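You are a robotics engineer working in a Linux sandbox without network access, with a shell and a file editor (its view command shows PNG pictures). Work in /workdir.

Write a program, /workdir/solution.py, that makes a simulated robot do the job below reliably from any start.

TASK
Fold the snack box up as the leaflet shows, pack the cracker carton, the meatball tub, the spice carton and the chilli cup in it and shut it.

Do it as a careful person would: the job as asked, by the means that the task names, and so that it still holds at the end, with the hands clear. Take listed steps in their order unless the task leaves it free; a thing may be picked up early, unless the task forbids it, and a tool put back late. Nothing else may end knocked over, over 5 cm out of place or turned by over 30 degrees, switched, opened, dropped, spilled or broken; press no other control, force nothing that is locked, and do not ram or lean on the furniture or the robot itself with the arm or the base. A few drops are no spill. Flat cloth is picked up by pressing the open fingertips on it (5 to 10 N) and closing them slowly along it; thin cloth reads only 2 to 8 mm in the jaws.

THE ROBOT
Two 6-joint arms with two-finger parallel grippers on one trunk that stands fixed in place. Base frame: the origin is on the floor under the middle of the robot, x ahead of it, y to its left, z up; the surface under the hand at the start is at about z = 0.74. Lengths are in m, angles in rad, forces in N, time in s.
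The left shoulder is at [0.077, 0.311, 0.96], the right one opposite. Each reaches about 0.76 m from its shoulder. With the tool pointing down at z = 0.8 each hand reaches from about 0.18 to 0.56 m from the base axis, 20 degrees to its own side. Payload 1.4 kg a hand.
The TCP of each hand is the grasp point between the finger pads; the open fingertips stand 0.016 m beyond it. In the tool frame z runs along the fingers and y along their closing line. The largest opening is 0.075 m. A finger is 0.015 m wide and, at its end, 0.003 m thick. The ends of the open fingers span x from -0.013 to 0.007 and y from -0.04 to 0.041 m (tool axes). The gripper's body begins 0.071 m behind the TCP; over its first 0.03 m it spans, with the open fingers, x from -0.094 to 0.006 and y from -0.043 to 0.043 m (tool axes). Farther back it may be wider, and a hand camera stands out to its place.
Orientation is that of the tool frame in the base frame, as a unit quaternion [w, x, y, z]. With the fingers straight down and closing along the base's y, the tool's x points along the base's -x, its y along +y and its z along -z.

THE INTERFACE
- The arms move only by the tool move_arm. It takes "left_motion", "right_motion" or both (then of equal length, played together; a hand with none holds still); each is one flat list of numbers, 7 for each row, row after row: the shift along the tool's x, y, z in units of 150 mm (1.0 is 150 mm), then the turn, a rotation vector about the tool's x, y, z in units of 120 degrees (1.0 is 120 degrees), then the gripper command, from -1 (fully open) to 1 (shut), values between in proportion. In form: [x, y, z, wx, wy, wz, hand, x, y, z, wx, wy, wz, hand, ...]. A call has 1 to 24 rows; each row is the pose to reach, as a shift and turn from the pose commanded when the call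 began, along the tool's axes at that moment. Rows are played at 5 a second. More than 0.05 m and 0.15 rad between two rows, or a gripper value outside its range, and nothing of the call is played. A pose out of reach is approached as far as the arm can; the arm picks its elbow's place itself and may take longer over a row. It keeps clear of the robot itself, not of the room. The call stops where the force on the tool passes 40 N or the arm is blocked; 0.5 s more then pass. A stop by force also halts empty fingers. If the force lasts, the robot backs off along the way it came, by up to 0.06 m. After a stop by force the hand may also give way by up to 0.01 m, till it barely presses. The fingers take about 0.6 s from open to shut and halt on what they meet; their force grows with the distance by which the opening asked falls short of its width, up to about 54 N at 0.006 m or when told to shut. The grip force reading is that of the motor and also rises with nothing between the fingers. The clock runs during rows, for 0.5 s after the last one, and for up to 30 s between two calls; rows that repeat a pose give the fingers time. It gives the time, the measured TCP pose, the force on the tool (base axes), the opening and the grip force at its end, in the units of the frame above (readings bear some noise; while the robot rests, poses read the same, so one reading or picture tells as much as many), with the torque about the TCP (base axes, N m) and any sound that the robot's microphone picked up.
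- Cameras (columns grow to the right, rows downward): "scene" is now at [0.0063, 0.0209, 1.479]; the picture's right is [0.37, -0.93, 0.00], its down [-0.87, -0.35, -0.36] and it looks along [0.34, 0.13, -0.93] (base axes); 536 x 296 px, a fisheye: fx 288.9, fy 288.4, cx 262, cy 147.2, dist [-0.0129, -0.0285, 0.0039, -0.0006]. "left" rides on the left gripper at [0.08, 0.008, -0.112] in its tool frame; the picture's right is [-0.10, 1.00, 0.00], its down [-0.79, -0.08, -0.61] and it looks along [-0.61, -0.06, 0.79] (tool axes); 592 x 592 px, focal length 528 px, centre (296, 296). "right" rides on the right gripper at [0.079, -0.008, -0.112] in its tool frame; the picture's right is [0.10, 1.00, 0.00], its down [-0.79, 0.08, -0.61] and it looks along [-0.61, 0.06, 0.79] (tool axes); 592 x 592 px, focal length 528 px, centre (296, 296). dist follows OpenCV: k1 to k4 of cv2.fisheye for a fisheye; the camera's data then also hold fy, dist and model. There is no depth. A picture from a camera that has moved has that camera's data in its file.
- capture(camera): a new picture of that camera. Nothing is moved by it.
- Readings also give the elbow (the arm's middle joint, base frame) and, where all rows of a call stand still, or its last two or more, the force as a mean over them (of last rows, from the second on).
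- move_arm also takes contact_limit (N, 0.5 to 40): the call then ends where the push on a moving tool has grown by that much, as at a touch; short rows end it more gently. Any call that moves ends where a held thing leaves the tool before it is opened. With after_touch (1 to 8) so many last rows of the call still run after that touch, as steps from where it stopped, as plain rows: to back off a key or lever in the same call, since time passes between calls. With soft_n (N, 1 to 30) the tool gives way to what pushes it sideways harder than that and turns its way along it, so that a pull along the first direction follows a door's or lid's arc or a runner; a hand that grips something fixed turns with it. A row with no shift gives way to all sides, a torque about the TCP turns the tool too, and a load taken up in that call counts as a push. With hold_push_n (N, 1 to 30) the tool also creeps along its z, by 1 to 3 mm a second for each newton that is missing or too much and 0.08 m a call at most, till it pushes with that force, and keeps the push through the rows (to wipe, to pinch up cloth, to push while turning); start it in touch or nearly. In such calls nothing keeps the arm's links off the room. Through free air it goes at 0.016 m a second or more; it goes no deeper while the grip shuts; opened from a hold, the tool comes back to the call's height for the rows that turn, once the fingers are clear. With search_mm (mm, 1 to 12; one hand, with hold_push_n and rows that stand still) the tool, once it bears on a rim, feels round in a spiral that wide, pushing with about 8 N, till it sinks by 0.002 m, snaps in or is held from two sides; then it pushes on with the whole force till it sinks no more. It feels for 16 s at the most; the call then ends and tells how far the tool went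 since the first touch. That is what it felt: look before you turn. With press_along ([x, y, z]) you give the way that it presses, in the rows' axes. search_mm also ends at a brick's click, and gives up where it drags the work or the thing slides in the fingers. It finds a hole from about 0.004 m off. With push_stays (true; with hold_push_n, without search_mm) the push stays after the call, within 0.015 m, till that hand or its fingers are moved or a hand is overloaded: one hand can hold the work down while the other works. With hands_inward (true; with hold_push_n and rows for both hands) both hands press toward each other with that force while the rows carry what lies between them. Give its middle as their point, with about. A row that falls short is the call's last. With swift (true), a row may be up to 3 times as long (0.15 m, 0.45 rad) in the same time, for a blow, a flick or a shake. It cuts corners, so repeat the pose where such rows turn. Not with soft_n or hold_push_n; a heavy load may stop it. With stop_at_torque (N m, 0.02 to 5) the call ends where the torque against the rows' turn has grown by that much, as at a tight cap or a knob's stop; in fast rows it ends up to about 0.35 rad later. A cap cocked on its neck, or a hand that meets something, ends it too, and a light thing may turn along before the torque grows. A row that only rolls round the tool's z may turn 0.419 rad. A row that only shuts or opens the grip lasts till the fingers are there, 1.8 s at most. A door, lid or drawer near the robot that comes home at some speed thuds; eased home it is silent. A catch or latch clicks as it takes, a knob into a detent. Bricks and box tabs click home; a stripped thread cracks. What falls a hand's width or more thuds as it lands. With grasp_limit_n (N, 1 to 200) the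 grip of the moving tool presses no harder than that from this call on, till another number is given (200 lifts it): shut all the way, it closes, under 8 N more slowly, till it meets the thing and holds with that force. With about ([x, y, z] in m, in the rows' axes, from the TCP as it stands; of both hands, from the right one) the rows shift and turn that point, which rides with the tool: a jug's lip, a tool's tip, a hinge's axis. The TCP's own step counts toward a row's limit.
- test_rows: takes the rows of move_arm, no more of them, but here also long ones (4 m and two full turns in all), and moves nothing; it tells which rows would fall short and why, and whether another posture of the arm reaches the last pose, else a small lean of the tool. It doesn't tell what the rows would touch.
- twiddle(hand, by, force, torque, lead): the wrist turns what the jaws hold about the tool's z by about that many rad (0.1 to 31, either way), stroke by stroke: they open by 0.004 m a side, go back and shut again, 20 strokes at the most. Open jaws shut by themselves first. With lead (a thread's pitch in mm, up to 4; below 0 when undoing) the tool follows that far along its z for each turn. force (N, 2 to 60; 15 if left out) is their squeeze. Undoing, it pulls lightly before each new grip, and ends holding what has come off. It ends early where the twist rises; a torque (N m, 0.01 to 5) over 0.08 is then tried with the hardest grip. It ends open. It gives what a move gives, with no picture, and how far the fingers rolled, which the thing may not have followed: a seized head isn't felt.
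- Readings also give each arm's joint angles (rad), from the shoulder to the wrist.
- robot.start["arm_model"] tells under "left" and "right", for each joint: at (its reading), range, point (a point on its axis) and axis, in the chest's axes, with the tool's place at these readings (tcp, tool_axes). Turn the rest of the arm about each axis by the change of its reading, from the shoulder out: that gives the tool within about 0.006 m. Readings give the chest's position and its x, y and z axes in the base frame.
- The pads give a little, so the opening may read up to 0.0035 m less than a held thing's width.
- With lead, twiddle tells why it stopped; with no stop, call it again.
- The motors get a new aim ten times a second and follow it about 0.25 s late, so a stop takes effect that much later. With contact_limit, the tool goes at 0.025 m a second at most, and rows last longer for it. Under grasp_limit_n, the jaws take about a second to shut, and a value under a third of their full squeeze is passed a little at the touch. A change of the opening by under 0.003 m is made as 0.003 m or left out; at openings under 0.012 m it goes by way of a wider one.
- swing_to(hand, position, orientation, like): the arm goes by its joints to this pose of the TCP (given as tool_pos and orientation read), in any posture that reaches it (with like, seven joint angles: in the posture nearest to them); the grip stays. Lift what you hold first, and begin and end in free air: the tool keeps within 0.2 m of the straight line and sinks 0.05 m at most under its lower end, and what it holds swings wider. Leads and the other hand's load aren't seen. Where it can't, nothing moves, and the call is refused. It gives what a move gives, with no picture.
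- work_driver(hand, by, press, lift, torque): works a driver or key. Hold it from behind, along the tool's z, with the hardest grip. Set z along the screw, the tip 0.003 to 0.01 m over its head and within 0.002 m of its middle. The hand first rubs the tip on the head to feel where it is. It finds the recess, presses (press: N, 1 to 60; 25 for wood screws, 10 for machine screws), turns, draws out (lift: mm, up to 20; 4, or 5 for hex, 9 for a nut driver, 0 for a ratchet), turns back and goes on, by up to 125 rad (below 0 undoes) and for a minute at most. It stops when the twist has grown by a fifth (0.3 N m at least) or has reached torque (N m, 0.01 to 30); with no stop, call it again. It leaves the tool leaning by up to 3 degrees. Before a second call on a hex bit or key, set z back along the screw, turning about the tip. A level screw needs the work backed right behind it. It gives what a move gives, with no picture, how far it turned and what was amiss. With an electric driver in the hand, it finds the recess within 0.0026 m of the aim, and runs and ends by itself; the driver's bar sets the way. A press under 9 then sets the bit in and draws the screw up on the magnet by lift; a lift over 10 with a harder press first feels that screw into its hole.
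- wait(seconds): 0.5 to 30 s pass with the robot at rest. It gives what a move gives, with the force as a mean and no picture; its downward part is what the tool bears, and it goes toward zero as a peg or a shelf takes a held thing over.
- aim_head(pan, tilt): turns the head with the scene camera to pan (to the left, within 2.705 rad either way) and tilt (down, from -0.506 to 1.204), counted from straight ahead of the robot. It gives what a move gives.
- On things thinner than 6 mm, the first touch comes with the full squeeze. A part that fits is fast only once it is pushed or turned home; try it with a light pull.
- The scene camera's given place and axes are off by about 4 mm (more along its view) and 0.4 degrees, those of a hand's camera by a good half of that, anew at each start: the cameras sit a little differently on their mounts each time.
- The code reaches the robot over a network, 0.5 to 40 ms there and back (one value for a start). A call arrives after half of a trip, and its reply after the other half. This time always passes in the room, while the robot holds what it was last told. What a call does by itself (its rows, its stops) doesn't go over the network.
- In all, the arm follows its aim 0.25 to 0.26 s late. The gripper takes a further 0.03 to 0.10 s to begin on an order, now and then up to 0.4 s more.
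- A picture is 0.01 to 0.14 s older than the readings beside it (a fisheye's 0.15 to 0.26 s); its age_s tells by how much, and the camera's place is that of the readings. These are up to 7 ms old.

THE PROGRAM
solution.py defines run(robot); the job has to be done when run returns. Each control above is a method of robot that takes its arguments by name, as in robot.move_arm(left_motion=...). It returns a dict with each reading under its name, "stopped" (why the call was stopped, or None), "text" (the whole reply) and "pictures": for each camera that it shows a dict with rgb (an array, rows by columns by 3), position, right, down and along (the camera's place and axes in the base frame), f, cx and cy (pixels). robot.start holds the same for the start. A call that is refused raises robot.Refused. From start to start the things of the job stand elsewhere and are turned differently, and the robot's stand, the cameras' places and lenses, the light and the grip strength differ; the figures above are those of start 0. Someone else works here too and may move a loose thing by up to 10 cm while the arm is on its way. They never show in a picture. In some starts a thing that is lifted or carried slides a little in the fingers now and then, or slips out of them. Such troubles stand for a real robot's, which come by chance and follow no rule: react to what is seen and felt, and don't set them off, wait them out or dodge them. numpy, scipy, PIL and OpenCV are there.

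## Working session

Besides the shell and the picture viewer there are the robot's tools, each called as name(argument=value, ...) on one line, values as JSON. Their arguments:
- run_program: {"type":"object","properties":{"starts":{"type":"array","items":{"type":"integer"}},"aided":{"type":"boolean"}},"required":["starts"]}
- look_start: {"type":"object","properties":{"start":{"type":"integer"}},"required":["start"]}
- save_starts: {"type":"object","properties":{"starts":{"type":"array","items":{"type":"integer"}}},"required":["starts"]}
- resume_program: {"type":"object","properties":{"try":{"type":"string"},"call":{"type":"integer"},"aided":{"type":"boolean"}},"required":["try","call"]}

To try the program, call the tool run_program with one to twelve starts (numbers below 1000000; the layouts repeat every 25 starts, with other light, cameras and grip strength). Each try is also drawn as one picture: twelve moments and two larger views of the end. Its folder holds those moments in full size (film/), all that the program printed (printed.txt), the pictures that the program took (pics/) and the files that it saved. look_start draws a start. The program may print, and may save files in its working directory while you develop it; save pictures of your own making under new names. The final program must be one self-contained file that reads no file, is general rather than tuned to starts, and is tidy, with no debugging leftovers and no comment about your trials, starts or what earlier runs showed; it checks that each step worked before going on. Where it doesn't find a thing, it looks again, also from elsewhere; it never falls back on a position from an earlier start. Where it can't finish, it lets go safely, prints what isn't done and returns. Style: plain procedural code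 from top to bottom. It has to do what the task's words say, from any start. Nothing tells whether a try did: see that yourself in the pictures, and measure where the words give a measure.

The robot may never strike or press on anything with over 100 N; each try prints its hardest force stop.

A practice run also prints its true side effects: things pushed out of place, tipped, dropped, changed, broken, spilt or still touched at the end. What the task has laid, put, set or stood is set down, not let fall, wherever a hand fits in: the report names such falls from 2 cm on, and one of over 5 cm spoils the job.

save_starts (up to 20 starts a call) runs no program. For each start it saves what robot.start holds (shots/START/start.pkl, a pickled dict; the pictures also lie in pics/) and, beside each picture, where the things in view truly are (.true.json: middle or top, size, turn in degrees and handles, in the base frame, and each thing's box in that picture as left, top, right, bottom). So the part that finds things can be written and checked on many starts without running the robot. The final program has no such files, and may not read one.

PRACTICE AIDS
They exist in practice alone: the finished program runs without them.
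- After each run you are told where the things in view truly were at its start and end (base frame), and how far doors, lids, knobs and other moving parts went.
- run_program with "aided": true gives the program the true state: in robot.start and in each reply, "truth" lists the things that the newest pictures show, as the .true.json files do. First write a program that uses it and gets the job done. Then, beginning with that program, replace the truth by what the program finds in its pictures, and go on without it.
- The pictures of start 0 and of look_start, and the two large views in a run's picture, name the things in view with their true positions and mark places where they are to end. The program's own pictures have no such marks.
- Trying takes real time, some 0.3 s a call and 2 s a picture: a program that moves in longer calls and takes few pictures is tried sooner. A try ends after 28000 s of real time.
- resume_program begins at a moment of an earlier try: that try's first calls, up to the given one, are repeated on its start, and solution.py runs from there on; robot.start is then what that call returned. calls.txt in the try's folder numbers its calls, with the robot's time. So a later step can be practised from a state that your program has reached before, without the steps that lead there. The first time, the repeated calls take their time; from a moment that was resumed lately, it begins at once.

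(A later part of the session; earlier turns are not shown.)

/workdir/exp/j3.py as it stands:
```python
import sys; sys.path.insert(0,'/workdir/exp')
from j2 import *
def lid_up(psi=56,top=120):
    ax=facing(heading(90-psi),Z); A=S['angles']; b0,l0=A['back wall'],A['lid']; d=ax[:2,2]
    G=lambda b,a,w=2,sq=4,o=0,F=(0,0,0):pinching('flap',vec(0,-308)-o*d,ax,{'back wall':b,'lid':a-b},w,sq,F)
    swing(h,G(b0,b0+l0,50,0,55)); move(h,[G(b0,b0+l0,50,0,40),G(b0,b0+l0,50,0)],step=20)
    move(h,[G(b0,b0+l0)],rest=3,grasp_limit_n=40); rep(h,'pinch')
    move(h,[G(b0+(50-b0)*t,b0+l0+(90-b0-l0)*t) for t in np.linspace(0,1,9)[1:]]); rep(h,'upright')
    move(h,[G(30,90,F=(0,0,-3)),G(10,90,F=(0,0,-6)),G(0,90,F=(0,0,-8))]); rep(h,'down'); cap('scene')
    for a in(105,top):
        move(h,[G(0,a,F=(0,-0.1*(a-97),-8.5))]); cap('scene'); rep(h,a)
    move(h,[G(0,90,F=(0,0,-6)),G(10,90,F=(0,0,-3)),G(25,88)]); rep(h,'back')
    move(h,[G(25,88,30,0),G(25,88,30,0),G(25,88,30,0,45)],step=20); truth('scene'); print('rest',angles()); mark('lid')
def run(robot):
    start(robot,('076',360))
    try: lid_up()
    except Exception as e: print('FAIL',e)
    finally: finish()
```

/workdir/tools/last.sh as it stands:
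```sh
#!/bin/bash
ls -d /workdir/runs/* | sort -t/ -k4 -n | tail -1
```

```bash
cd /workdir; cat src/a_arm.py; cat src/b_box.py
```

```text
"""Fold the snack box as its leaflet shows, pack the four goods in it and shut it.

Lengths are in mm, angles in degrees (joint angles in rad), forces in N.
The box frame has its origin under the middle of the box's base, y toward the front wall and z up.
"""
import re

import cv2
import numpy as np
from scipy.spatial import KDTree
from scipy.spatial.transform import Rotation

HANDS = ("left", "right")
S = {}  # the robot, its last readings and all that has been measured so far


class Trouble(Exception):
    """A step that could not be done."""


# ------------------------------------------------------------------ frames

X, Y, Z = np.eye(3)


def vec(*values):
    return np.array(values, float)


def unit(v):
    return v / np.maximum(np.linalg.norm(v, axis=-1, keepdims=True), 1e-9)


def spin(rotvec):
    return cv2.Rodrigues(np.array(rotvec, float))[0]


def unspin(matrix):
    return Rotation.from_matrix(matrix).as_rotvec()


def rot(axis, degrees):
    return spin(np.radians(degrees) * np.asarray(axis, float))


def heading(degrees):
    return vec(np.cos(np.radians(degrees)), np.sin(np.radians(degrees)), 0)


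def bearing(v):
    return np.degrees(np.arctan2(v[1], v[0]))


def wrap(degrees, period=360):
    return (degrees + period / 2) % period - period / 2


# ------------------------------------------------------------------ arm model

SIDE = {"left": 1, "right": -1}
JOINT_LOW = vec(-2.583, -1.535, 0.035, -1.535, 0.035, -2.059)
JOINT_HIGH = vec(3.019, 2.059, 3.054, 1.535, 3.106, 2.059)
JOINT_POINTS = vec([60, 0, -40.9], [80, 0, 0], [80, 0, 264], [325, 0, 324], [399, 0, 324], [434.4, 0, 324])
LINK_MASS = vec(0, 1.47, 0.98, 0.47, 0.40, 0.6)
LINK_MIDDLE = vec([60, 0, 0], [80, 0, 130], [200, 0, 320], [380, 0, 375], [400, 0, 324], [480, 0, 315])
STIFFNESS = vec(80, 80, 80, 10, 10, 10)  # N m per rad
USUAL_LAG = np.radians([0.2, 0.65, 0.45, 0.45, 0.45, 0.4])  # by which friction holds a joint back
MOST_SHIFT, MOST_TURN = 108, 0.35  # with its command farther off than this, the arm counts as blocked
DOWN = np.diag([-1.0, 1, -1])
FINGER_END = 16  # beyond the TCP
OPEN = 75


def shoulder(hand):
    return vec(60, 300 * SIDE[hand], 960)


def links(hand, q):
    """Joint points, joint axes, link frames, TCP and tool axes at these joint angles."""
    s = SIDE[hand]
    turn, shift = np.eye(3), vec(0, 300 * s, 960)
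    points, axes, frames = [], [], []
    for point, axis, angle in zip(JOINT_POINTS, (-s * Z, Y, Y, Y, s * Z, -s * X), q - vec(0, 0, 1, 0, 1, 0) * np.pi / 2):
        points.append(turn @ point + shift)
        axes.append(turn @ axis)
        turn = turn @ spin(axis * angle)
        shift = points[-1] - turn @ point
        frames.append((turn, shift))
    return np.array(points), np.array(axes), frames, turn @ vec(565.4, 0, 280) + shift, turn @ rot(Y, 90)


def joints_at(hand, tcp, axes):
    """Joint angles for a tool pose; the elbow comes out straight where the pose is too far away."""
    s = SIDE[hand]
    wrist = tcp - axes @ vec(44, 0, 166.4) - shoulder(hand)
    yaw = np.arctan2(wrist[1], wrist[0])
    local = spin(-yaw * Z) @ axes
    sway = np.arcsin(np.clip(local[1, 2], -1, 1))
    pitch = (np.arctan2(-local[2, 2], local[0, 2]) + np.pi / 2) % (2 * np.pi) - np.pi / 2
    out, up = np.hypot(*wrist[:2]) - 20 - 74 * np.cos(pitch), wrist[2] + 74 * np.sin(pitch)
    far, upper, fore = np.hypot(out, up), 264, np.hypot(245, 60)
    elbow = np.pi - np.arccos(np.clip((upper**2 + fore**2 - far**2) / (2 * upper * fore), -1, 1)) + np.arctan2(60, 245)
    lift = np.arctan2(out, up) - np.arccos(np.clip((upper**2 + far**2 - fore**2) / (2 * upper * far), -1, 1))
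    rest = (spin(pitch * Y) @ spin(sway * Z)).T @ local
    roll = np.arctan2(rest[2, 1], rest[1, 1])
    return vec(-s * yaw, lift, elbow, pitch - lift - elbow + np.pi / 2, np.pi / 2 + s * sway, -s * roll)


def weight_torques(hand, q):
    points, axes, frames, _, _ = links(hand, q)
    middles = np.array([turn @ middle + shift for (turn, shift), middle in zip(frames, LINK_MIDDLE)])
    return vec(*[axes[j] @ np.cross(LINK_MASS[j:] @ (middles[j:] - points[j]), -0.00981 * Z) for j in range(6)])


def true_pose(hand, q, errors=None):
    """Where the tool truly is. errors: joint offsets, joint flex, the base's shift and turn."""
    e = S["errors"][hand] if errors is None else errors
    tcp, axes = links(hand, q + e[0:6] + e[6:12] * weight_torques(hand, q))[3:]
    tilt = spin(e[15:18])
    return shoulder(hand) + tilt @ (tcp - shoulder(hand)) + e[12:15], tilt @ axes


def true_joints(hand, tcp, axes):
    """The joint readings at which the tool truly has this pose."""
    e = S["errors"][hand]
    back = spin(-e[15:18])
    q = joints_at(hand, shoulder(hand) + back @ (tcp - e[12:15] - shoulder(hand)), back @ axes) - e[0:6]
    return q - e[6:12] * weight_torques(hand, q)


# ------------------------------------------------------------------ moving
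#
# An aim tells where a fingertip is to be: the middle between the fingertips (finger 0), or the
# inner edge of the one on the tool's +y or -y side (finger 1 or -1), and with what force it pushes.
# The jaws are told to shut by squeeze beyond the width that they are expected to have.


def aim(tip, axes, width=0, finger=0, force=(0, 0, 0), squeeze=0):
    return {"tip": vec(*tip), "axes": axes, "width": width, "finger": finger, "force": vec(*force), "squeeze": squeeze}


def tip_offset(width, finger):
    return vec(0, finger * width / 2, FINGER_END)


def tcp_of(goal):
    return goal["tip"] - goal["axes"] @ tip_offset(goal["width"], goal["finger"])


def joints_for(hand, goal):
    return true_joints(hand, tcp_of(goal), goal["axes"])


def spare(hand, goal):
    """How far (rad) the arm stays from its limits at this aim."""
    q = joints_for(hand, goal)
    return min((q - JOINT_LOW).min(), (JOINT_HIGH - q).min(), (q[2] - 0.4) / 2)


def read_pose(hand):
    w, *xyz = S["reply"][hand + "_orientation"]
    return 1000 * vec(*S["reply"][hand + "_tool_pos"]), Rotation.from_quat([*xyz, w]).as_matrix()


def read_joints(hand):
    return joints_at(hand, *read_pose(hand))


def read_width(hand):
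    return 1000 * S["reply"][hand + "_gripper_width"]


def read_tip(hand, finger=0):
    tcp, axes = true_pose(hand, read_joints(hand))
    return tcp + axes @ tip_offset(read_width(hand), finger)


def leverage(hand, q, width, finger):
    """Joint torques per newton at the fingertip."""
    points, axes, _, tcp, tool = links(hand, q)
    return np.cross(axes, tcp + tool @ tip_offset(width, finger) - points) / 1000


def read_push(hand, finger=0):
    """The force that the fingertip exerts, from how far the soft joints trail their command."""
    q, trust = read_joints(hand), vec(1, 0.7, 1, 8, 8, 8)
    torques = STIFFNESS * (joints_at(hand, *S["sent"][hand]) - S["sense"][hand] * S["lag"][hand] - q)
    return np.linalg.lstsq(leverage(hand, q, read_width(hand), finger) * trust[:, None], torques * trust, rcond=None)[0]


def call(name, **arguments):
    reply = getattr(S["robot"], name)(**arguments)
    if "left_tool_pos" in reply:
        S["reply"] = reply
    return reply


def adopt(hand, width):
    """Make the pose at which the arm stands its command."""
    S["sent"][hand], S["sense"][hand] = read_pose(hand), np.zeros(6)
    tcp, axes = true_pose(hand, read_joints(hand))
    S["aim"][hand] = aim(tcp + FINGER_END * axes[:, 2], axes, width)
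    try:
        call("swing_to", hand=hand, position=S["reply"][hand + "_tool_pos"], orientation=S["reply"][hand + "_orientation"])
    except S["robot"].Refused:
        pass


def steps(start, goals, step, turn):
    """The aims from start through the goals, at most step and turn apart."""
    way = []
    for goal in goals:
        first = tcp_of(start) + start["axes"] @ tip_offset(start["width"], goal["finger"])
        about = unspin(start["axes"].T @ goal["axes"])
        far = max(np.linalg.norm(goal["tip"] - first), np.linalg.norm(tcp_of(goal) - tcp_of(start)))
        pushed = np.linalg.norm(goal["force"] - start["force"])
        count = int(np.ceil(max(far / step, np.degrees(np.linalg.norm(about)) / turn, pushed / 5, 0.01) - 1e-3))
        for t in np.arange(1, count + 1) / count:
            way.append(aim(first + t * (goal["tip"] - first), start["axes"] @ spin(t * about),
                           start["width"] + t * (goal["width"] - start["width"]), goal["finger"],
                           start["force"] + t * (goal["force"] - start["force"]), goal["squeeze"]))
        start = goal
    return way


def commands(hand, way):
    """Tool poses to command along the way, led on by what friction and the wanted force take from the joints."""
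    poses, before = [], read_joints(hand)
    for goal in way:
        q = joints_for(hand, goal)
        S["sense"][hand] = np.clip(S["sense"][hand] + (q - before) / vec(1, 1, 1, 2, 2, 2) / 0.0006, -1, 1)
        load = leverage(hand, q, goal["width"], goal["finger"]) @ goal["force"] / STIFFNESS
        tcp, axes = links(hand, q + load)[3:]
        first, frame = links(hand, q)[3:]
        load /= max(1, np.linalg.norm(tcp - first) / MOST_SHIFT, np.linalg.norm(unspin(frame.T @ axes)) / MOST_TURN)
        poses.append(links(hand, q + S["sense"][hand] * S["lag"][hand] + load)[3:])
        before = q
    return poses


def play(ways, persist=0, **options):
    """Take one or both hands along ways of equal length. Returns why they were stopped, or None.

    With persist, they go on that many times when something slips between the jaws.
    """
    poses = {hand: [S["sent"][hand]] + commands(hand, way) for hand, way in ways.items()}
    rows, places = [], []
    for i in range(len(next(iter(ways.values())))):
        legs = {hand: (p[i + 1][0] - p[i][0], unspin(p[i][1].T @ p[i + 1][1])) for hand, p in poses.items()}
        count = 1 + int(max(max(np.linalg.norm(shift) / 48, np.linalg.norm(about) / 0.145) for shift, about in legs.values()))
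        for t in np.arange(1, count + 1) / count:
            places.append(i)
            rows.append({hand: (poses[hand][i][0] + t * shift, poses[hand][i][1] @ spin(t * about), ways[hand][i])
                         for hand, (shift, about) in legs.items()})
    for first in range(0, len(rows), 24):
        motions = {hand + "_motion": [] for hand in ways}
        for row in rows[first:first + 24]:
            for hand, (tcp, axes, goal) in row.items():
                origin, frame = S["sent"][hand]
                grip = np.clip(1 - 2 * (goal["width"] - goal["squeeze"]) / OPEN, -1, 1)
                motions[hand + "_motion"] += vec(*((tcp - origin) @ frame / 150), *np.degrees(unspin(frame.T @ axes)) / 120, grip).tolist()
        reply = call("move_arm", **motions, **options)
        stopped = reply["stopped"] or ("out of reach" if "out of reach" in reply["text"] else None)
        if stopped:
            where = re.search(r"stopped in row (\d+)", reply["text"])
            last = first + (int(where[1]) if where else len(rows[first:first + 24])) - 1
            recover({hand: goal for hand, (_, _, goal) in rows[min(last, len(rows) - 1)].items()})
            if persist and "left the tool" in reply["text"]:
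                return play({hand: way[places[min(last, len(rows) - 1)]:] for hand, way in ways.items()}, persist - 1, **options)
            return stopped
        for hand, (tcp, axes, goal) in row.items():
            S["sent"][hand], S["aim"][hand] = (tcp, axes), goal
    return None


def recover(reached):
    """A stop takes the load off both hands; the one that had no part in it bears on again."""
    bearing_on = {hand: [goal] for hand, goal in S["aim"].items() if hand not in reached and goal["force"].any()}
    for hand in HANDS:
        goal = reached.get(hand, S["aim"][hand])
        adopt(hand, goal["width"] - goal["squeeze"])
    if bearing_on:
        play(bearing_on)


def move(hand, goals, step=25, turn=5.5, rest=0, **options):
    way = steps(S["aim"][hand], goals, step, turn)
    return play({hand: way + way[-1:] * rest}, **options)


def across(v, goal):
    """What is left of v beside the direction in which the aim pushes."""
    return v - unit(goal["force"]) * (v @ unit(goal["force"]))


def work(ways, firm=6, close=2):
    """Take the soft arms along their ways against what they meet, step by step.

    Each hand pushes as its aim says and, across that, with up to firm more to keep to its way.
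    Returns how far the hands stay from the last aims.
    """
    for left in range(len(next(iter(ways.values()))), 0, -1):
        goals = {hand: way[-left] for hand, way in ways.items()}
        for _ in range(4):
            extra = {hand: across(read_push(hand, goal["finger"]), goal) for hand, goal in goals.items()}
            play({hand: [dict(goal, force=goal["force"] + unit(extra[hand]) * min(firm, np.linalg.norm(extra[hand])))]
                  for hand, goal in goals.items()})
            miss = max(np.linalg.norm(across(read_tip(hand, goal["finger"]) - goal["tip"], goal)) for hand, goal in goals.items())
            if miss < (close if left == 1 else 6):
                break
        S["aim"].update(goals)
        if miss > 14:
            break
    return miss


def lean(toward, by, roll=0):
    """Tool axes with the gripper's body leant toward a bearing; at roll 0 the +y finger is on that side."""
    return rot(Z, toward) @ rot(Y, by) @ rot(Z, roll - 90) @ DOWN


def begin(robot):
    S.update(robot=robot, reply=robot.start, sent={}, aim={})
    S["errors"] = {hand: np.zeros(24) for hand in HANDS}
    S["lag"] = {hand: USUAL_LAG.copy() for hand in HANDS}
    S["sense"] = {hand: np.zeros(6) for hand in HANDS}
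    for hand in HANDS:
        adopt(hand, OPEN)


# ------------------------------------------------------------------ the box

BASE_X, BASE_Y = 91.5, 81.5
EAR_Y, WALL_Y, TOP_Y = 78.2, 130.6, 137.5
WING_X, FLAP_Y = 87.0, 284.0
TABLE = 740


def mirrored(half):
    return half + [(-x, y) for x, y in half[::-1]]


def panel_table():
    """name: parent, a point of its crease, the way it extends when flat, its outline in the flat blank."""
    table = {
        "base": (None, (0, 0), (0, 1), mirrored([(BASE_X, BASE_Y), (BASE_X, -BASE_Y)])),
        "front wall": ("base", (0, BASE_Y), (0, 1), mirrored([(92.9, WALL_Y), (92.9, BASE_Y)])),
        "wall top": ("front wall", (0, WALL_Y), (0, 1), mirrored([(88.5, TOP_Y), (88.9, WALL_Y)])),
        "inner wall": ("wall top", (0, TOP_Y), (0, 1), mirrored(
            [(34, 183.5), (35, 186.5), (67.5, 186.5), (68.5, 183.5), (85.7, 183.5), (88.5, TOP_Y)])),
        "back wall": ("base", (0, -BASE_Y), (0, -1), mirrored([(BASE_X, -BASE_Y), (BASE_X, -WALL_Y)])),
        "lid": ("back wall", (0, -WALL_Y), (0, -1), mirrored([(WING_X, -WALL_Y), (WING_X, -FLAP_Y)])),
        "flap": ("lid", (0, -FLAP_Y), (0, -1), mirrored([(82.1, -FLAP_Y), (70.4, -324.7)])),
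    }
    for end, s in ENDS.items():
        for name, parent, crease, out, outline in (
                (" side", "base", (BASE_X, 0), (1, 0),
                 [(BASE_X, EAR_Y), (140.4, EAR_Y), (140.4, -EAR_Y), (BASE_X, -EAR_Y)]),
                (" front ear", end + " side", (0, EAR_Y), (0, 1),
                 [(94.7, EAR_Y), (94.7, 137.3), (128.4, 137.3), (138.5, 117.1), (138.4, EAR_Y)]),
                (" back ear", end + " side", (0, -EAR_Y), (0, -1),
                 [(138.4, -EAR_Y), (138.5, -115), (128.4, -135.1), (94.6, -135.1), (94.6, -EAR_Y)]),
                (" wing", "lid", (WING_X, 0), (1, 0),
                 [(WING_X, -137.1), (99.3, -141), (110.3, -152), (119.3, -165.6), (127.8, -182.5), (127.8, -261.5),
                  (WING_X, -277.5)])):
            table[end + name] = (parent, (s * crease[0], crease[1]), (s * out[0], out[1]),
                                 [(s * x, y) for x, y in outline[::s]])
    return table


ENDS = {"far": 1, "near": -1}
PANELS = panel_table()
CREASES = list(PANELS)[1:]


def panel_frames(angles):
    """For each panel, the turn and shift that take the flat blank's points to their place in the box frame."""
    frames = {"base": (np.eye(3), np.zeros(3))}
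    for name in CREASES:
        parent, crease, out, _ = PANELS[name]
        turn, shift = frames[parent]
        fold, pivot = rot(np.cross([*out, 0], Z), angles[name]), vec(*crease, 1)
        frames[name] = turn @ fold, shift + turn @ (pivot - fold @ pivot)
    return frames


def on_panel(name, point, changes=None):
    """Box-frame place of a point of the flat blank, as the box stands or with some angles changed."""
    turn, shift = panel_frames({**S["angles"], **(changes or {})})[name]
    return turn @ np.array(point, float) + shift


def from_box(point):
    origin, yaw = S["box"]
    return origin + rot(Z, yaw) @ np.array(point, float)


def to_box(point):
    origin, yaw = S["box"]
    return (point - origin) @ rot(Z, yaw)


def at(tip, axes, width=0, finger=0, force=(0, 0, 0), squeeze=0):
    """An aim given in the box frame."""
    turn = rot(Z, S["box"][1])
    return aim(from_box(tip), turn @ axes, width, finger, turn @ vec(*force), squeeze)


def tilted(x, y, closing):
    """Tool axes leant toward +x and +y by these angles, the +y finger lying toward the bearing closing."""
    z = -unit(vec(np.tan(np.radians(x)), np.tan(np.radians(y)), 1))
    across = unit(np.cross(heading(closing), z))
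    return np.c_[across, np.cross(z, across), z]


def pinching(name, point, axes, changes=None, width=2, squeeze=4, force=(0, 0, 0)):
    """The aim that has the jaws round a panel; point and axes are given on the flat blank."""
    turn, shift = panel_frames({**S["angles"], **(changes or {})})[name]
    return at(turn @ vec(*point, 1) + shift, turn @ axes, width, 0, force, squeeze)


def facing(along, closing):
    """Tool axes from the direction of the fingers and that of the +y finger."""
    return np.c_[np.cross(closing, along), closing, along]
```

```bash
cd /workdir; cat src/c_route.py src/d_fold.py; cat exp/ops.py exp/j5.py exp/j4.py
```

```text
# ------------------------------------------------------------------ routes through free air

FINGER_BALLS = vec([0, 11, 6], [0, -5, 7], [-13, -5, 7], [-3, -28, 9], [-30, -28, 9],
                   [-5, -55, 12], [-30, -55, 12], [-58, -55, 12])  # tool x, z and radius
HAND_BALLS = vec(*[[x, y, -88, 22] for x in (-12, -44, -76) for y in (-48, 0, 48)],
                 [-44, 0, -125, 38], [-44, 0, -165, 42], [40, 0, -115, 14], [82, 0, -115, 24])
ROOM = 18  # that a route keeps from everything


def arm_balls(hand, q, width):
    """Middles and radii of balls that fill the hand and the forearm."""
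    points, _, _, tcp, axes = links(hand, q)
    x, z, radius = FINGER_BALLS.T
    local = np.vstack([np.c_[x, s * (width / 2 + radius - 4), z, radius] for s in (1, -1)] + [HAND_BALLS])
    arm = [points[2] + t * (points[3] - points[2]) for t in (0.25, 0.5, 0.75, 1)] + [points[4]]
    return np.vstack([tcp + local[:, :3] @ axes.T, arm]), np.r_[local[:, 3], [45] * len(arm)]


def card_points(spacing=10):
    """Points all over the box as it stands, in the base frame."""
    grid = np.mgrid[-140:141:spacing, -325:187:spacing].reshape(2, -1).T
    points = []
    for name, (turn, shift) in panel_frames(S["angles"]).items():
        outline = np.float32(PANELS[name][3])
        rim = np.linspace(outline, np.roll(outline, 1, 0), 16).reshape(-1, 2)
        flat = np.vstack([rim, grid[((grid > outline.min(0)) & (grid < outline.max(0) - 4)).all(1)]])
        points.append(np.c_[flat, np.ones(len(flat))] @ turn.T + shift)
    return S["box"][0] + np.vstack(points) @ rot(Z, S["box"][1]).T


def room_around(hand, width):
    """A function that tells how far the arm, at some joint angles, stays from everything known."""
    other = HANDS[hand == "left"]
    others, sizes = arm_balls(other, joints_for(other, S["aim"][other]), read_width(other))
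    things = KDTree(np.vstack([S.get("things", np.zeros((1, 3)))] + ([card_points()] if "angles" in S else [])))

    def room(q):
        middles, radii = arm_balls(hand, q, width)
        x, y, z = middles.T
        plate = np.linalg.norm(np.maximum(0, [x - 161, abs(y) - 467, 798 - z, z - 859]), axis=0)
        post = np.hypot(np.maximum(0, np.hypot(x - 67, abs(y) - 300) - 53), np.maximum(0, z - 978))
        leaflet = np.maximum(0.8 * (S.get("leaflet", 565) - x) + 0.6 * (z - TABLE), z - 1005)
        arms = (np.linalg.norm(middles[:, None] - others, axis=2) - sizes).min(1) - 10
        return (np.min([things.query(middles)[0], z - TABLE, plate, post, leaflet, arms], axis=0) - radii).min()

    return room


def joint_steps(first, last, size):
    count = 1 + int(np.linalg.norm((last - first) * vec(1.4, 1.4, 1.2, 1, 1, 1)) / size)
    return np.linspace(first, last, count + 1)[1:]


def route(hand, first, last, width):
    """Joint angles by way of which the arm gets from first to last without touching anything, or None."""
    room = room_around(hand, width)
    ends = [(q, room(q) - 2) for q in (first, last)]

    def free(a, b):
        return all(room(q) > min([ROOM] + [near + 25 * np.linalg.norm(q - end) for end, near in ends])
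                   for q in joint_steps(a, b, 0.04)[::-1])

    def backed(q, by):
        tcp, axes = links(hand, q)[3:]
        return np.clip(joints_at(hand, tcp + by * unit(Z - axes[:, 2]), axes), JOINT_LOW + 0.1, JOINT_HIGH - 0.1)

    if free(first, last):
        return [last]
    chance, trees = np.random.default_rng(0), ([[first]], [[last]])
    for attempt in range(600):
        tree, facing_tree = trees[attempt % 2], trees[1 - attempt % 2]
        chain = tree[0] if attempt < 6 else tree[chance.integers(len(tree))]
        q = backed(chain[-1], 50 * (1 + attempt // 2) if attempt < 6 else 30) + (attempt >= 6) * chance.normal(0, 0.22, 6)
        if (q > JOINT_LOW + 0.08).all() and (q < JOINT_HIGH - 0.08).all() and q[2] > 0.5 and free(chain[-1], q):
            tree.append(chain + [q])
            nearest = min(facing_tree, key=lambda c: np.linalg.norm(c[-1] - q))
            if free(q, nearest[-1]):
                return (chain + [q] + nearest[::-1])[::1 - 2 * (attempt % 2)][1:]
    return None


def swing(hand, goal):
    """Go round everything to an aim in free air; the grip stays."""
    now, q = S["aim"][hand], joints_for(hand, S["aim"][hand])
    stations = route(hand, q, joints_for(hand, goal), read_width(hand))
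    if stations is None:
        raise Trouble("no free way for the " + hand + " hand")
    way = []
    for first, last in zip([q] + stations, stations):
        for q in joint_steps(first, last, 0.14):
            tcp, axes = true_pose(hand, q)
            way.append(aim(tcp + FINGER_END * axes[:, 2], axes, now["width"], squeeze=now["squeeze"]))
        way.append(way[-1])
    return play({hand: way[:-1]})


# ------------------------------------------------------------------ pressing and sliding


def press(hand, spot, axes, force, width=0, height=2):
    """From above the spot (box frame), come down on it lightly and then bear on it."""
    move(hand, [at([*spot, height + 15], axes, width)])
    move(hand, [at([*spot, height - 1], axes, width), at([*spot, height], axes, width, 0, (0, 0, -force))], step=6)


def lift_off(hand, by=30):
    """Take the load off where the fingertips stand, then raise them."""
    goal = S["aim"][hand]
    tip = read_tip(hand, goal["finger"])
    move(hand, [aim(tip + up * Z, goal["axes"], goal["width"], goal["finger"]) for up in (0, 4, by)], step=15)


def slide(hands, origin, yaw):
    """Slide the box to a new place under the hands that bear on it."""
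    first, first_yaw = S["box"]
    held = {hand: (to_box(read_tip(hand)) * [1, 1, 0] + [0, 0, 2], S["aim"][hand]) for hand in hands}
    count = 2 + int(max(np.linalg.norm(origin - first), 4 * abs(yaw - first_yaw)) / 10)
    ways = {hand: [] for hand in hands}
    for t in np.arange(1, count + 1) / count:
        S["box"] = first + t * (origin - first), first_yaw + t * (yaw - first_yaw)
        for hand, (spot, goal) in held.items():
            ways[hand].append(dict(goal, tip=from_box(spot)))
    work(ways)
from dev import *
def edge_frame(name,along):
    "points by their distance outward from the crease and their height; the bearing outward; the panel's length and slope"
    _,crease,out,outline=PANELS[name]; out=vec(*out,0); hinge=vec(*crease,0)@out; L=(np.array(outline)@out[:2]).max(); th=S['angles'][name]
    if name=='inner wall': L=183.5; hinge=WALL_Y; th+=S['angles']['wall top']
    return (lambda u,z:out*(hinge+u)+np.cross(Z,out)*along+z*Z),out,hinge,L-hinge,th
def reach(h,g,up=50):
    swing(h,dict(g,tip=g['tip']+up*Z))
def stroke(h,name,along,roll,N=200,Fd=21,amax=28,turn=5,a0=-3):
    pt,out,hinge,L,th=edge_frame(name,along); az=bearing(out); f=-1 if roll==0 else 1
    R=lambda a:lean(az,-a,roll); e=L*np.cos(np.radians(th)); w=min(74,e+28); s=w-e-5; F=-Fd*Z-out; a=a0
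    g=at(pt(-s,25),R(a),w,f); swing(h,dict(g,tip=g['tip']+50*Z))
    move(h,[g],rest=2,grasp_limit_n=N)
    move(h,[at(pt(-s,4),R(a),w,f),at(pt(-s,2),R(a),w,f,F/5),at(pt(-s,2),R(a),w,f,F)],step=7); rep(h,'in',f)
    place=lambda:to_box(read_tip(h,f))@out-hinge
    while S['reply'][h+'_grasp_force']<7 and w>e+6:
        u=place(); w-=3.2
        move(h,[at(pt(u,2),R(a),w,f,F)],rest=1); print('  a %.1f in %.1f out %.1f grip %.1f'%(a,place(),place()+read_width(h)-e,S['reply'][h+'_grasp_force']))
        if place()-u>1.5: a+=0.7
    u=place(); w=read_width(h)
    play({h:[at(pt(u+2.5*k,2),R(a+(amax-a)*k/4),w-1-3.2*k,f,F) for k in(1,2,3,4)]}); rep(h,'up',f)
    t=to_box(read_tip(h,f))*[1,1,0]; w=read_width(h); a=amax
    move(h,[at(t+2*Z,R(a),w+3,f,(0,0,-6)),at(t+2*Z,R(a),w+8,f),at(t+25*Z,R(a),w+8,f),at(t+60*Z,R(0),w+8,f)],step=15); print('rest',angles()); truth()
OTHER={'left':'right','right':'left'}
def both(h,way,**k):
    m=work({h:way,OTHER[h]:[S['aim'][OTHER[h]]]*len(way)},**k); rep(h,'miss %.1f'%m,way[-1]['finger']); return m
def sweep(h,name,along,roll,N=5,w=60):
    pt,out,hinge,L,th=edge_frame(name,along); az=bearing(out); f=1 if roll==0 else -1
    c=lambda a:np.cos(np.radians(a)); s=lambda a:np.sin(np.radians(a))
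    R=lean(az,5,roll); z0=max(1.5,L*s(th)-12)
    move(h,[at(pt(L*c(th)+10,50),R,w,f),at(pt(L*c(th)+10,z0+8),R,w,f)]); move(h,[at(pt(L*c(th)+10,z0),R,w,f)],step=4)
    move(h,[at(pt(L*c(th),z0),R,w,f,-N*out)],step=4); rep(h,'edge',f)
    both(h,[at(pt(L*c(a),z0+L*(s(a)-s(th))),R,w,f,-N*c(a)*(c(a)*out+s(a)*Z)) for a in np.linspace(th,65,7)[1:]],close=6)
    both(h,[at(pt(38*c(a)+s(a),1+38*s(a)-c(a)),lean(az,0,roll),w,f) for a in(75,90,105,120,132,142)])
    move(h,[at(pt(38*c(a)+s(a),1+38*s(a)-c(a)),lean(az,0,roll),w,f) for a in(130,110,90,70)],step=5)
    move(h,[at(pt(16,65),lean(az,0,roll),w,f)]); print('rest',angles()); truth()
def hold(h,spot,axes,F=12,w=0):
    swing(h,at([*spot,70],axes,w)); press(h,spot,axes,F,w)
def park(h):
    lift_off(h,70); swing(h,PARK[h])
def ratchet(h,name,along,roll,N=6,Fd=16,amax=45):
    pt,out,hinge,L,th=edge_frame(name,along); az=bearing(out); f=-1 if roll==0 else 1
    R=lambda a:lean(az,-a,roll); reach_=L*np.cos(np.radians(th)); s=min(20,66-reach_); w=min(74,s+reach_+8)
    swing(h,at(pt(-s,70),R(0),w,f)); move(h,[at(pt(-s,60),R(0),w,f)],rest=2,grasp_limit_n=N)
    move(h,[at(pt(-s,12),R(0),w,f)]); move(h,[at(pt(-s,2),R(0),w,f,(0,0,-4)),at(pt(-s,2),R(-2),w,f,(0,0,-Fd))],step=5); rep(h,'in',f)
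    move(h,[at(pt(-s,2),R(-2),s+reach_,f,(0,0,-Fd),8)],rest=3); rep(h,'shut',f)
    for a in list(np.linspace(0,amax,4)[1:])+[amax]*4:
        w=read_width(h); u=to_box(read_tip(h,f))@out-hinge
        move(h,[at(pt(u,2),R(a),max(w-5,2),f,(0,0,-Fd),10)],rest=1); rep(h,a,f)
        if a==amax and read_width(h)>w-2: break
    t=to_box(read_tip(h,f))*[1,1,0]; w=read_width(h)
    move(h,[at(t+2*Z,R(a),w+3,f,(0,0,-6)),at(t+2*Z,R(a/2),min(w+20,74),f,(0,0,-4)),at(t+2*Z,R(0),min(w+40,74),f),at(t+60*Z,R(0),min(w+40,74),f)],step=15); print('rest',angles()); truth()
CAM={'left':(vec(80,8,-112),unit(vec(-0.61,-0.06,0.79)),unit(vec(-0.10,1,0))),'right':(vec(79,-8,-112),unit(vec(-0.61,0.06,0.79)),unit(vec(0.10,1,0)))}
def view(h,target,toward,elev,dist,flip=False):
    "aim that has the camera look at the target (box frame) from a bearing and elevation"
    d=-(heading(toward)*np.cos(np.radians(elev))+Z*np.sin(np.radians(elev))); r=unit(np.cross(d,Z))*(-1 if flip else 1)
    p,a,rt=CAM[h]; rt=unit(rt-a*(rt@a)); R=np.c_[r,np.cross(d,r),d]@np.c_[rt,np.cross(a,rt),a].T
    return at(vec(*target)-d*dist-R@p+R[:,2]*16,R,75)
def raise_edge(h,name,along,roll,N=7,w=62,tilt=6,top=40):
    pt,out,hinge,L,th=edge_frame(name,along); az=bearing(out); f=1 if roll==0 else -1
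    c=lambda a:np.cos(np.radians(a)); s=lambda a:np.sin(np.radians(a)); o=OTHER[h]
    R=lean(az,tilt,roll); e=L*c(th)
    move(h,[at(pt(e+8,50),R,w,f),at(pt(e+8,10),R,w,f)])
    move(h,[at(pt(e+8,-1),R,w,f),at(pt(e+8,0),R,w,f,(0,0,-1.5)),at(pt(e,0),R,w,f,-1.5*Z-3*out),at(pt(e,0),R,w,f,-1*Z-N*out)],step=5); rep(h,'edge',f)
    for a in np.linspace(th,top,6)[1:]:
        both(h,[at(pt(L*c(a),L*(s(a)-s(th))),R,w,f,-N*(c(a)*out+s(a)*Z))],close=6,firm=5)
    both(h,[at(pt(L*c(a),L*(s(a)-s(th))-3),R,w,f,-n*(c(a)*out+s(a)*Z)) for a,n in ((50,5),(60,3),(68,1))],close=6)
    both(h,[at(pt(38*c(a)+s(a),1+38*s(a)-c(a)),lean(az,0,roll),w,f) for a in(80,95,110,122,132,142)])
    move(h,[at(pt(38*c(a)+s(a),1+38*s(a)-c(a)),lean(az,0,roll),w,f) for a in(130,110,90,70)],step=5)
    move(h,[at(pt(16,65),lean(az,0,roll),w,f)]); print('rest',angles()); truth()

def carry(h,s,origin,yaw,roll,y=0):
    "move the box by a side wall"
    R=lean(0,0,roll); p=on_panel('far side' if s>0 else 'near side',[s*118,y,1]); p[2]=22
    swing(h,at(p+60*Z,R,40)); move(h,[at(p+55*Z,R,40)],rest=1); move(h,[at(p,R,40)])
    p[0]=s*91.5
    move(h,[at(p,R,2,0,squeeze=4)],rest=3,grasp_limit_n=15); rep(h,'held')
    S['box']=(origin,yaw); move(h,[at(p,R,2,0,squeeze=4)],step=15); work({h:[at(p,R,2,0,squeeze=4)]}); rep(h,'moved')
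    move(h,[at(p,R,15),at(p,R,30),at(p+60*Z,R,30)]); truth('scene'); print(angles())

def tip_up(h,inner,outer,out,roll,grip,Fd,tilts,first=-3.5,w=74,slack=4):
    "inner finger on the card, outer one beyond the edge; shut and tip the hand over the inner fingertip"
    az=bearing(out); f=-1 if roll==0 else 1; R=lambda a:lean(az,-a,roll)
    w=min(74,(outer-inner)@out+slack); g=at(inner+23*Z,R(first),w,f)
    if np.linalg.norm(g['tip']-S['aim'][h]['tip'])>90: swing(h,dict(g,tip=g['tip']+40*Z))
    move(h,[g],rest=2,grasp_limit_n=grip)
    move(h,[at(inner+3*Z,R(first),w,f),at(inner,R(first),w,f,(0,0,-min(6,Fd)))],step=7); rep(h,'down',f)
    mid=to_box(read_tip(h)); mid[2]=inner[2]; w=(outer-inner)@out
    move(h,[at(mid,R(first),w,0,(0,0,-min(6,Fd)),w)],rest=5); rep(h,'shut',f)
    for a in tilts:
        p=to_box(read_tip(h,f)); p[2]=inner[2]; w=read_width(h)
        move(h,[at(p,R(a),w,f,(0,0,-Fd),w+5)],turn=4); rep(h,a,f)
        if S['reply'][h+'_grasp_force']<2.5 or read_width(h)<w-12: break
    t=to_box(read_tip(h,f)); t[2]=2; w=read_width(h)
    move(h,[at(t,R(a),w+3,f,(0,0,-min(6,Fd))),at(t,R(a),min(74,w+8),f),at(t+30*Z,R(a),min(74,w+8),f),at(t+50*Z,R(0),min(74,w+8),f)],step=15); print('rest',angles()); truth()

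def shove(h,way,most=10,close=4,tries=4):
    "push along each aim's force direction, harder until the tip gets there"
    need=np.linalg.norm(way[0]['force'])
    for g in way:
        n=unit(g['force'])
        for _ in range(tries):
            play({h:[dict(g,force=n*need)]})
            miss=(g['tip']-read_tip(h,g['finger']))@n
            need=np.clip(need+0.2*miss,0,most)
            if miss<close: break
        if miss>14: break
    rep(h,'need %.1f miss %.1f'%(need,miss),g['finger']); return miss
import sys; sys.path.insert(0,'/workdir/exp')
from j4 import *
def flap_turn(psi=36,top=118):
    ax=facing(heading(90-psi),Z); a0=S['angles']['flap']; d=ax[:2,2]; L0=S['angles']['lid']
    G=lambda a,w=2,sq=4,o=0:pinching('flap',vec(0,-308)-o*d,ax,{'flap':a,'lid':L0-10*max(0,a-60)/58,'back wall':B0-13*max(0,a-60)/58},w,sq); B0=S['angles']['back wall']
    move(h,[dict(S['aim'][h],width=40,squeeze=0)]); swing(h,G(a0,40,0,45)); move(h,[G(a0,40,0)]); move(h,[G(a0)],rest=3,grasp_limit_n=45); rep(h,'pinch')
    for a in np.linspace(a0,top,4)[1:]:
        if move(h,[G(b) for b in np.linspace(a0,a,6)[1:]],turn=8): raise Exception('stop')
        rep(h,'%.0f'%a); a0=a
    back=0.6*top-12
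    move(h,[G(b) for b in np.linspace(a0,back,8)[1:]],turn=8); rep(h,'back')
    move(h,[G(back,25,0),G(back,25,0),G(back,25,0,45)]); S['angles']['flap']=back; truth('scene'); print('rest',angles())
def on_lid(b,e,lam,w,F=0,r=55,off=0,x=-10,Fy=0):
    ch={'back wall':b,'lid':180-b-e}; p=on_panel('lid',(x,-130.6-r,-off),ch); n=on_panel('lid',(x,-130.6-r,1-off),ch)-p
    return at(p,rot(X,lam)@tilted(-15,0,90),w,1,F*n+Fy*Y)
def lid_down():
    b0=S['angles']['back wall']; e0=180-b0-S['angles']['lid']
    move(h,[dict(S['aim'][h],width=20,squeeze=0)]); swing(h,on_lid(b0,e0,62,20,off=25))
    for P in ([(b0,e0,62,20,0.5),(35,100,60,30,1.5),(48,80,55,50,2)],[(60,66,50,70,3),(72,55,45,75,4)],[(80,42,42,75,4),(83,32,40,75,5)],[(85,25,38,75,5)]):
        shove(h,[on_lid(*p) for p in P],most=10,close=2); cap('left')
    truth('scene'); mark('lid down')
def run(robot):
    start(robot,('081',454)); S['leaflet']=600
    try:
        wall_free(); truth('scene')
        R=tilted(-10,50,90); move(l,[dict(S['aim'][l],width=0)],rest=2); swing(l,at([10,77,80],R,0)); press(l,(10,77),R,16,height=53); rep(l,'hold'); mark('ready')
        flap_turn(); mark('flap'); lid_down()
    except Exception as e: print('FAIL',e); raise
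    finally: finish()
import sys; sys.path.insert(0,'/workdir/exp')
from j3 import *
def across_v(name,a,spot,down,tau,flip,extra=0,F=0,back=0,A=31,B=40.8):
    "jaws across the V of a panel and its parent; spot on the crease (blank), down along it"
    parent,_,out,_=PANELS[name]; out=vec(*out,0); a=np.radians(a)
    pa=-out*A; pb=B*(out*np.cos(a)+Z*np.sin(a)); g=max(np.arctan2((pb-pa)@out,(pb-pa)@Z),(np.pi-a)/4)
    n=out*np.sin(g)+Z*np.cos(g); b=-out*np.cos(g)+Z*np.sin(g); u=max(pb@b,pa@b)+5
    lo=-u*np.tan(g)-1.2; hi=pb@n+1.2
    turn,shift=panel_frames(S['angles'])[parent]; z=down*np.cos(np.radians(tau))+b*np.sin(np.radians(tau))
    return at(turn@(vec(*spot,1)+(u-6)*b+(lo+hi)/2*n-back*down)+shift,turn@facing(z,np.cross(down,b)*flip),min(75,hi-lo+extra),0,-F*turn@out)
def wing(s,psi,flip,a,w=2,sq=4,o=0,chg={}):
    n=('far' if s>0 else 'near')+' wing'; ax=facing(heading(90+s*psi),flip*Z)
    return pinching(n,vec(s*116,-248)-o*ax[:2,2],ax,{**chg,n:a},w,sq)
def wall_hold(x=5,F=8,to=None):
    R=tilted(-28,0,90); swing(l,at([x,78,100],R,35)); move(l,[at([x,78,75],R,35),at([x,78,28],R,35)]); move(l,[at([x,78,28],R,15)])
    move(l,[at([x,78,28],R,9,0,(0,0,0),9)],rest=3,grasp_limit_n=25)
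    if to: S['box']=to; move(l,[at([x,78,29],R,9,0,(0,0,0),9)],step=12,turn=3)
    move(l,[at([x,78,28],R,9,0,(0,0,-F),9)]); rep(l,'hold')
def wall_move(to,x=5,F=8):
    R=tilted(-28,0,90); move(l,[dict(S['aim'][l],force=0*Z)]); S['box']=to; move(l,[at([x,78,29],R,9,0,(0,0,0),9)],step=12,turn=3)
    move(l,[at([x,78,28],R,9,0,(0,0,-F),9)]); truth('scene'); rep(l,'hold')
def wall_free():
    g=dict(S['aim'][l],force=0*Z); move(l,[g]); g=dict(g,width=35,squeeze=0); move(l,[g,g,dict(g,tip=g['tip']+60*Z)])
def shifted(g,d): return dict(g,tip=g['tip']+rot(Z,S['box'][1])@vec(*d))
def wing_turn(s,psi,flip,top):
    n=('far' if s>0 else 'near')+' wing'; a0=S['angles'][n]; G=lambda *a,**k:wing(s,psi,flip,*a,**k)
    move(h,[dict(S['aim'][h],width=35,squeeze=0)]); swing(h,G(a0,35,0,40)); move(h,[G(a0,35,0)]); move(h,[G(a0)],rest=3,grasp_limit_n=45); rep(h,'pinch')
    for a in np.linspace(a0,top,4)[1:]:
        move(h,[G(b) for b in np.linspace(a0,a,6)[1:]],turn=8); rep(h,'%.0f'%a); a0=a
    back=0.6*top-12
    move(h,[G(b) for b in np.linspace(a0,back,8)[1:]],turn=8); rep(h,'back')
    move(h,[G(back,25,0),G(back,25,0),G(back,25,0,38),shifted(G(back,25,0,38),(s*25,-15,0))]); S['angles'][n]=back; cap(h); truth('scene'); print('rest',angles())
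def wing_flat(s,tau,flip):
    n=('far' if s>0 else 'near')+' wing'; a0=S['angles'][n]; G=lambda a,**k:across_v(n,a,(s*87,-246),Y,tau,flip,**k)
    g=G(a0,extra=20); b=g['axes'][:,0]*flip; b=unit(b*[1,1,0])
    swing(h,dict(g,tip=g['tip']-55*b)); move(h,[dict(g,tip=g['tip']-55*b,width=75)],rest=1,grasp_limit_n=45); move(h,[g]); rep(h,'in'); cap(h)
    for a1 in([a0+20] if a0<70 else [])+[100,125,150,174]:
        play({h:[G(a,F=np.clip((a-a0)/8,0,(95-a0)/16)*(a<112)+1.5*(a>=100)) for a in np.linspace(a0,a1,5)[1:]]},persist=2); rep(h,a1); a0=a1
    move(h,[G(174,F=1)],rest=2); rep(h,'flat')
    g=G(90,extra=25); b=unit(g['axes'][:,0]*flip*[1,1,0])
    play({h:[G(a) for a in(160,145,130,115,100)]+[g]*2},persist=2); move(h,[dict(g,tip=g['tip']-55*b)]); cap(h); truth('scene'); print('rest',angles())
def run(robot):
    start(robot,('080',410)); S['leaflet']=600
    try:
        swing(h,PARK[h]); wall_move((vec(410,-190,740),-5))
        wing_turn(-1,28,1,115); mark('near turned'); wing_flat(-1,25,-1); mark('near flat')
    except Exception as e: print('FAIL',e); raise
    finally: finish()
```

```bash
cd /workdir; ls runs/082_start4 runs/082_start4/pics; cat tools/lg.sh tools/l2.sh tools/pics.py tools/pl.py
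```

```text
runs/082_start4:
calls.txt
film
film.png
log.pkl
log.txt
marks.pkl
pics
printed.txt
solution.py

runs/082_start4/pics:
530_scene.json
530_scene.png
533_scene.json
533_scene.png
547_scene.json
547_scene.png
554_left.json
554_left.png
557_left.json
557_left.png
560_left.json
560_left.png
562_left.json
562_left.png
563_scene.json
563_scene.png
#!/bin/bash
cat $(/workdir/tools/last.sh)/log.txt | sed 's/[A-Za-z]*=-\?[0-9]*? //g; s/ t0//; s/ r tip//; s/  */ /g' | sed "s/[A-Za-z]*=-\?[01] //g" | cut -c1-${1:-220}
#!/bin/bash
/workdir/tools/lg.sh | sed 's/S[nf]=8[89] //g; s/FW=90 //; s/WT=81 //; s/IW=98 //; s/Ef[nf]=90 //g; s/Eb[nf]=\(8[0-9]\|9[01]\) //g; s/WT=77 //; s/IW=10[23] //'
import sys,glob,cv2,numpy as np,subprocess
from dv import grid
a=sys.argv[1:]
run=subprocess.check_output('/workdir/tools/last.sh').decode().strip()
if a and 'start' in a[0]: run=glob.glob('/workdir/runs/'+a.pop(0)+'*')[0]
sz=int(a[0]) if a else 450
fs=sorted(glob.glob(run+'/pics/*.png')); fs=[f for f in fs if not f.split('/')[-1].startswith('000')]
if len(a)>1: fs=eval('fs['+a[1]+']') if ':' in a[1] else [fs[int(i)] for i in a[1].split(',')]
ims=[]
for f in fs:
    im=cv2.imread(f)
    if 'scene' in f: im=im[28:268,148:388]
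    else: im=im[::-1,::-1]
    im=cv2.resize(im,(sz,sz),interpolation=cv2.INTER_CUBIC if im.shape[0]<sz else cv2.INTER_AREA); im=(255*(im/255.)**0.75).astype(np.uint8)
    cv2.putText(im,f.split('/')[-1][:-4],(3,14),0,0.5,(0,255,255),1); ims.append(im)
cv2.imwrite('/workdir/tmp/a.png',grid(ims,min(len(ims),max(1,1600//sz))))
"""planning helpers"""
import sys; sys.path[:0]=['/workdir/exp','/workdir/tools']
from dev import *
import guard as G
S.update(errors={h:np.zeros(24) for h in HANDS},box=(vec(390,-240,740),0),angles={n:0 for n in CREASES})
def gp(g): return tcp_of(g)/1000,g['axes'],g['width']/1000
def gap(l,r):
    try: return G.armgap(gp(l),gp(r))
    except TypeError: return -99
def body(h,g):
    try: return G.bodygap(h,*gp(g))
    except TypeError: return -99
def low(h,g):
    "lowest point of the hand's capsules other than fingers, above table"
    E=G.caps(h,*gp(g)); return (E[4:,:,2].min(1)-G.X[4:,6]).min()-740
def info(h,g): return '%5.2f b%3.0f z%3.0f'%(spare(h,g),body(h,g),low(h,g) if body(h,g)>-99 else -99)
import itertools
def cmd(h,g):
    "aim displaced as commanded with its force"
    q=joints_for(h,g); q=q+leverage(h,q,g['width'],g['finger'])@g['force']/STIFFNESS
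    t,a=links(h,q)[3:]; return aim(t+a[:,2]*16,a,g['width'])
def holders(h,path,spots,towards,bys,rolls,width=0,F=12,top=5):
    out=[]
    for s,t,b,r in itertools.product(spots,towards,bys,rolls):
        g=at([*s,2],lean(t,b,r),width,0,(0,0,-F)); sp=spare(h,g)
        if sp<0.08: continue
        c=cmd(h,g)
        gp_=min(min(gap(x,p) if h=='left' else gap(p,x) for x in(g,c)) for p in path)
        out.append((round(min(gp_,body(h,c),low(h,g)+10,200*sp)),s,t,b,r,round(gp_),round(sp,2),round(low(h,g))))
    out.sort(key=lambda o:-o[0])
    for o in out[:top]: print(o)
```

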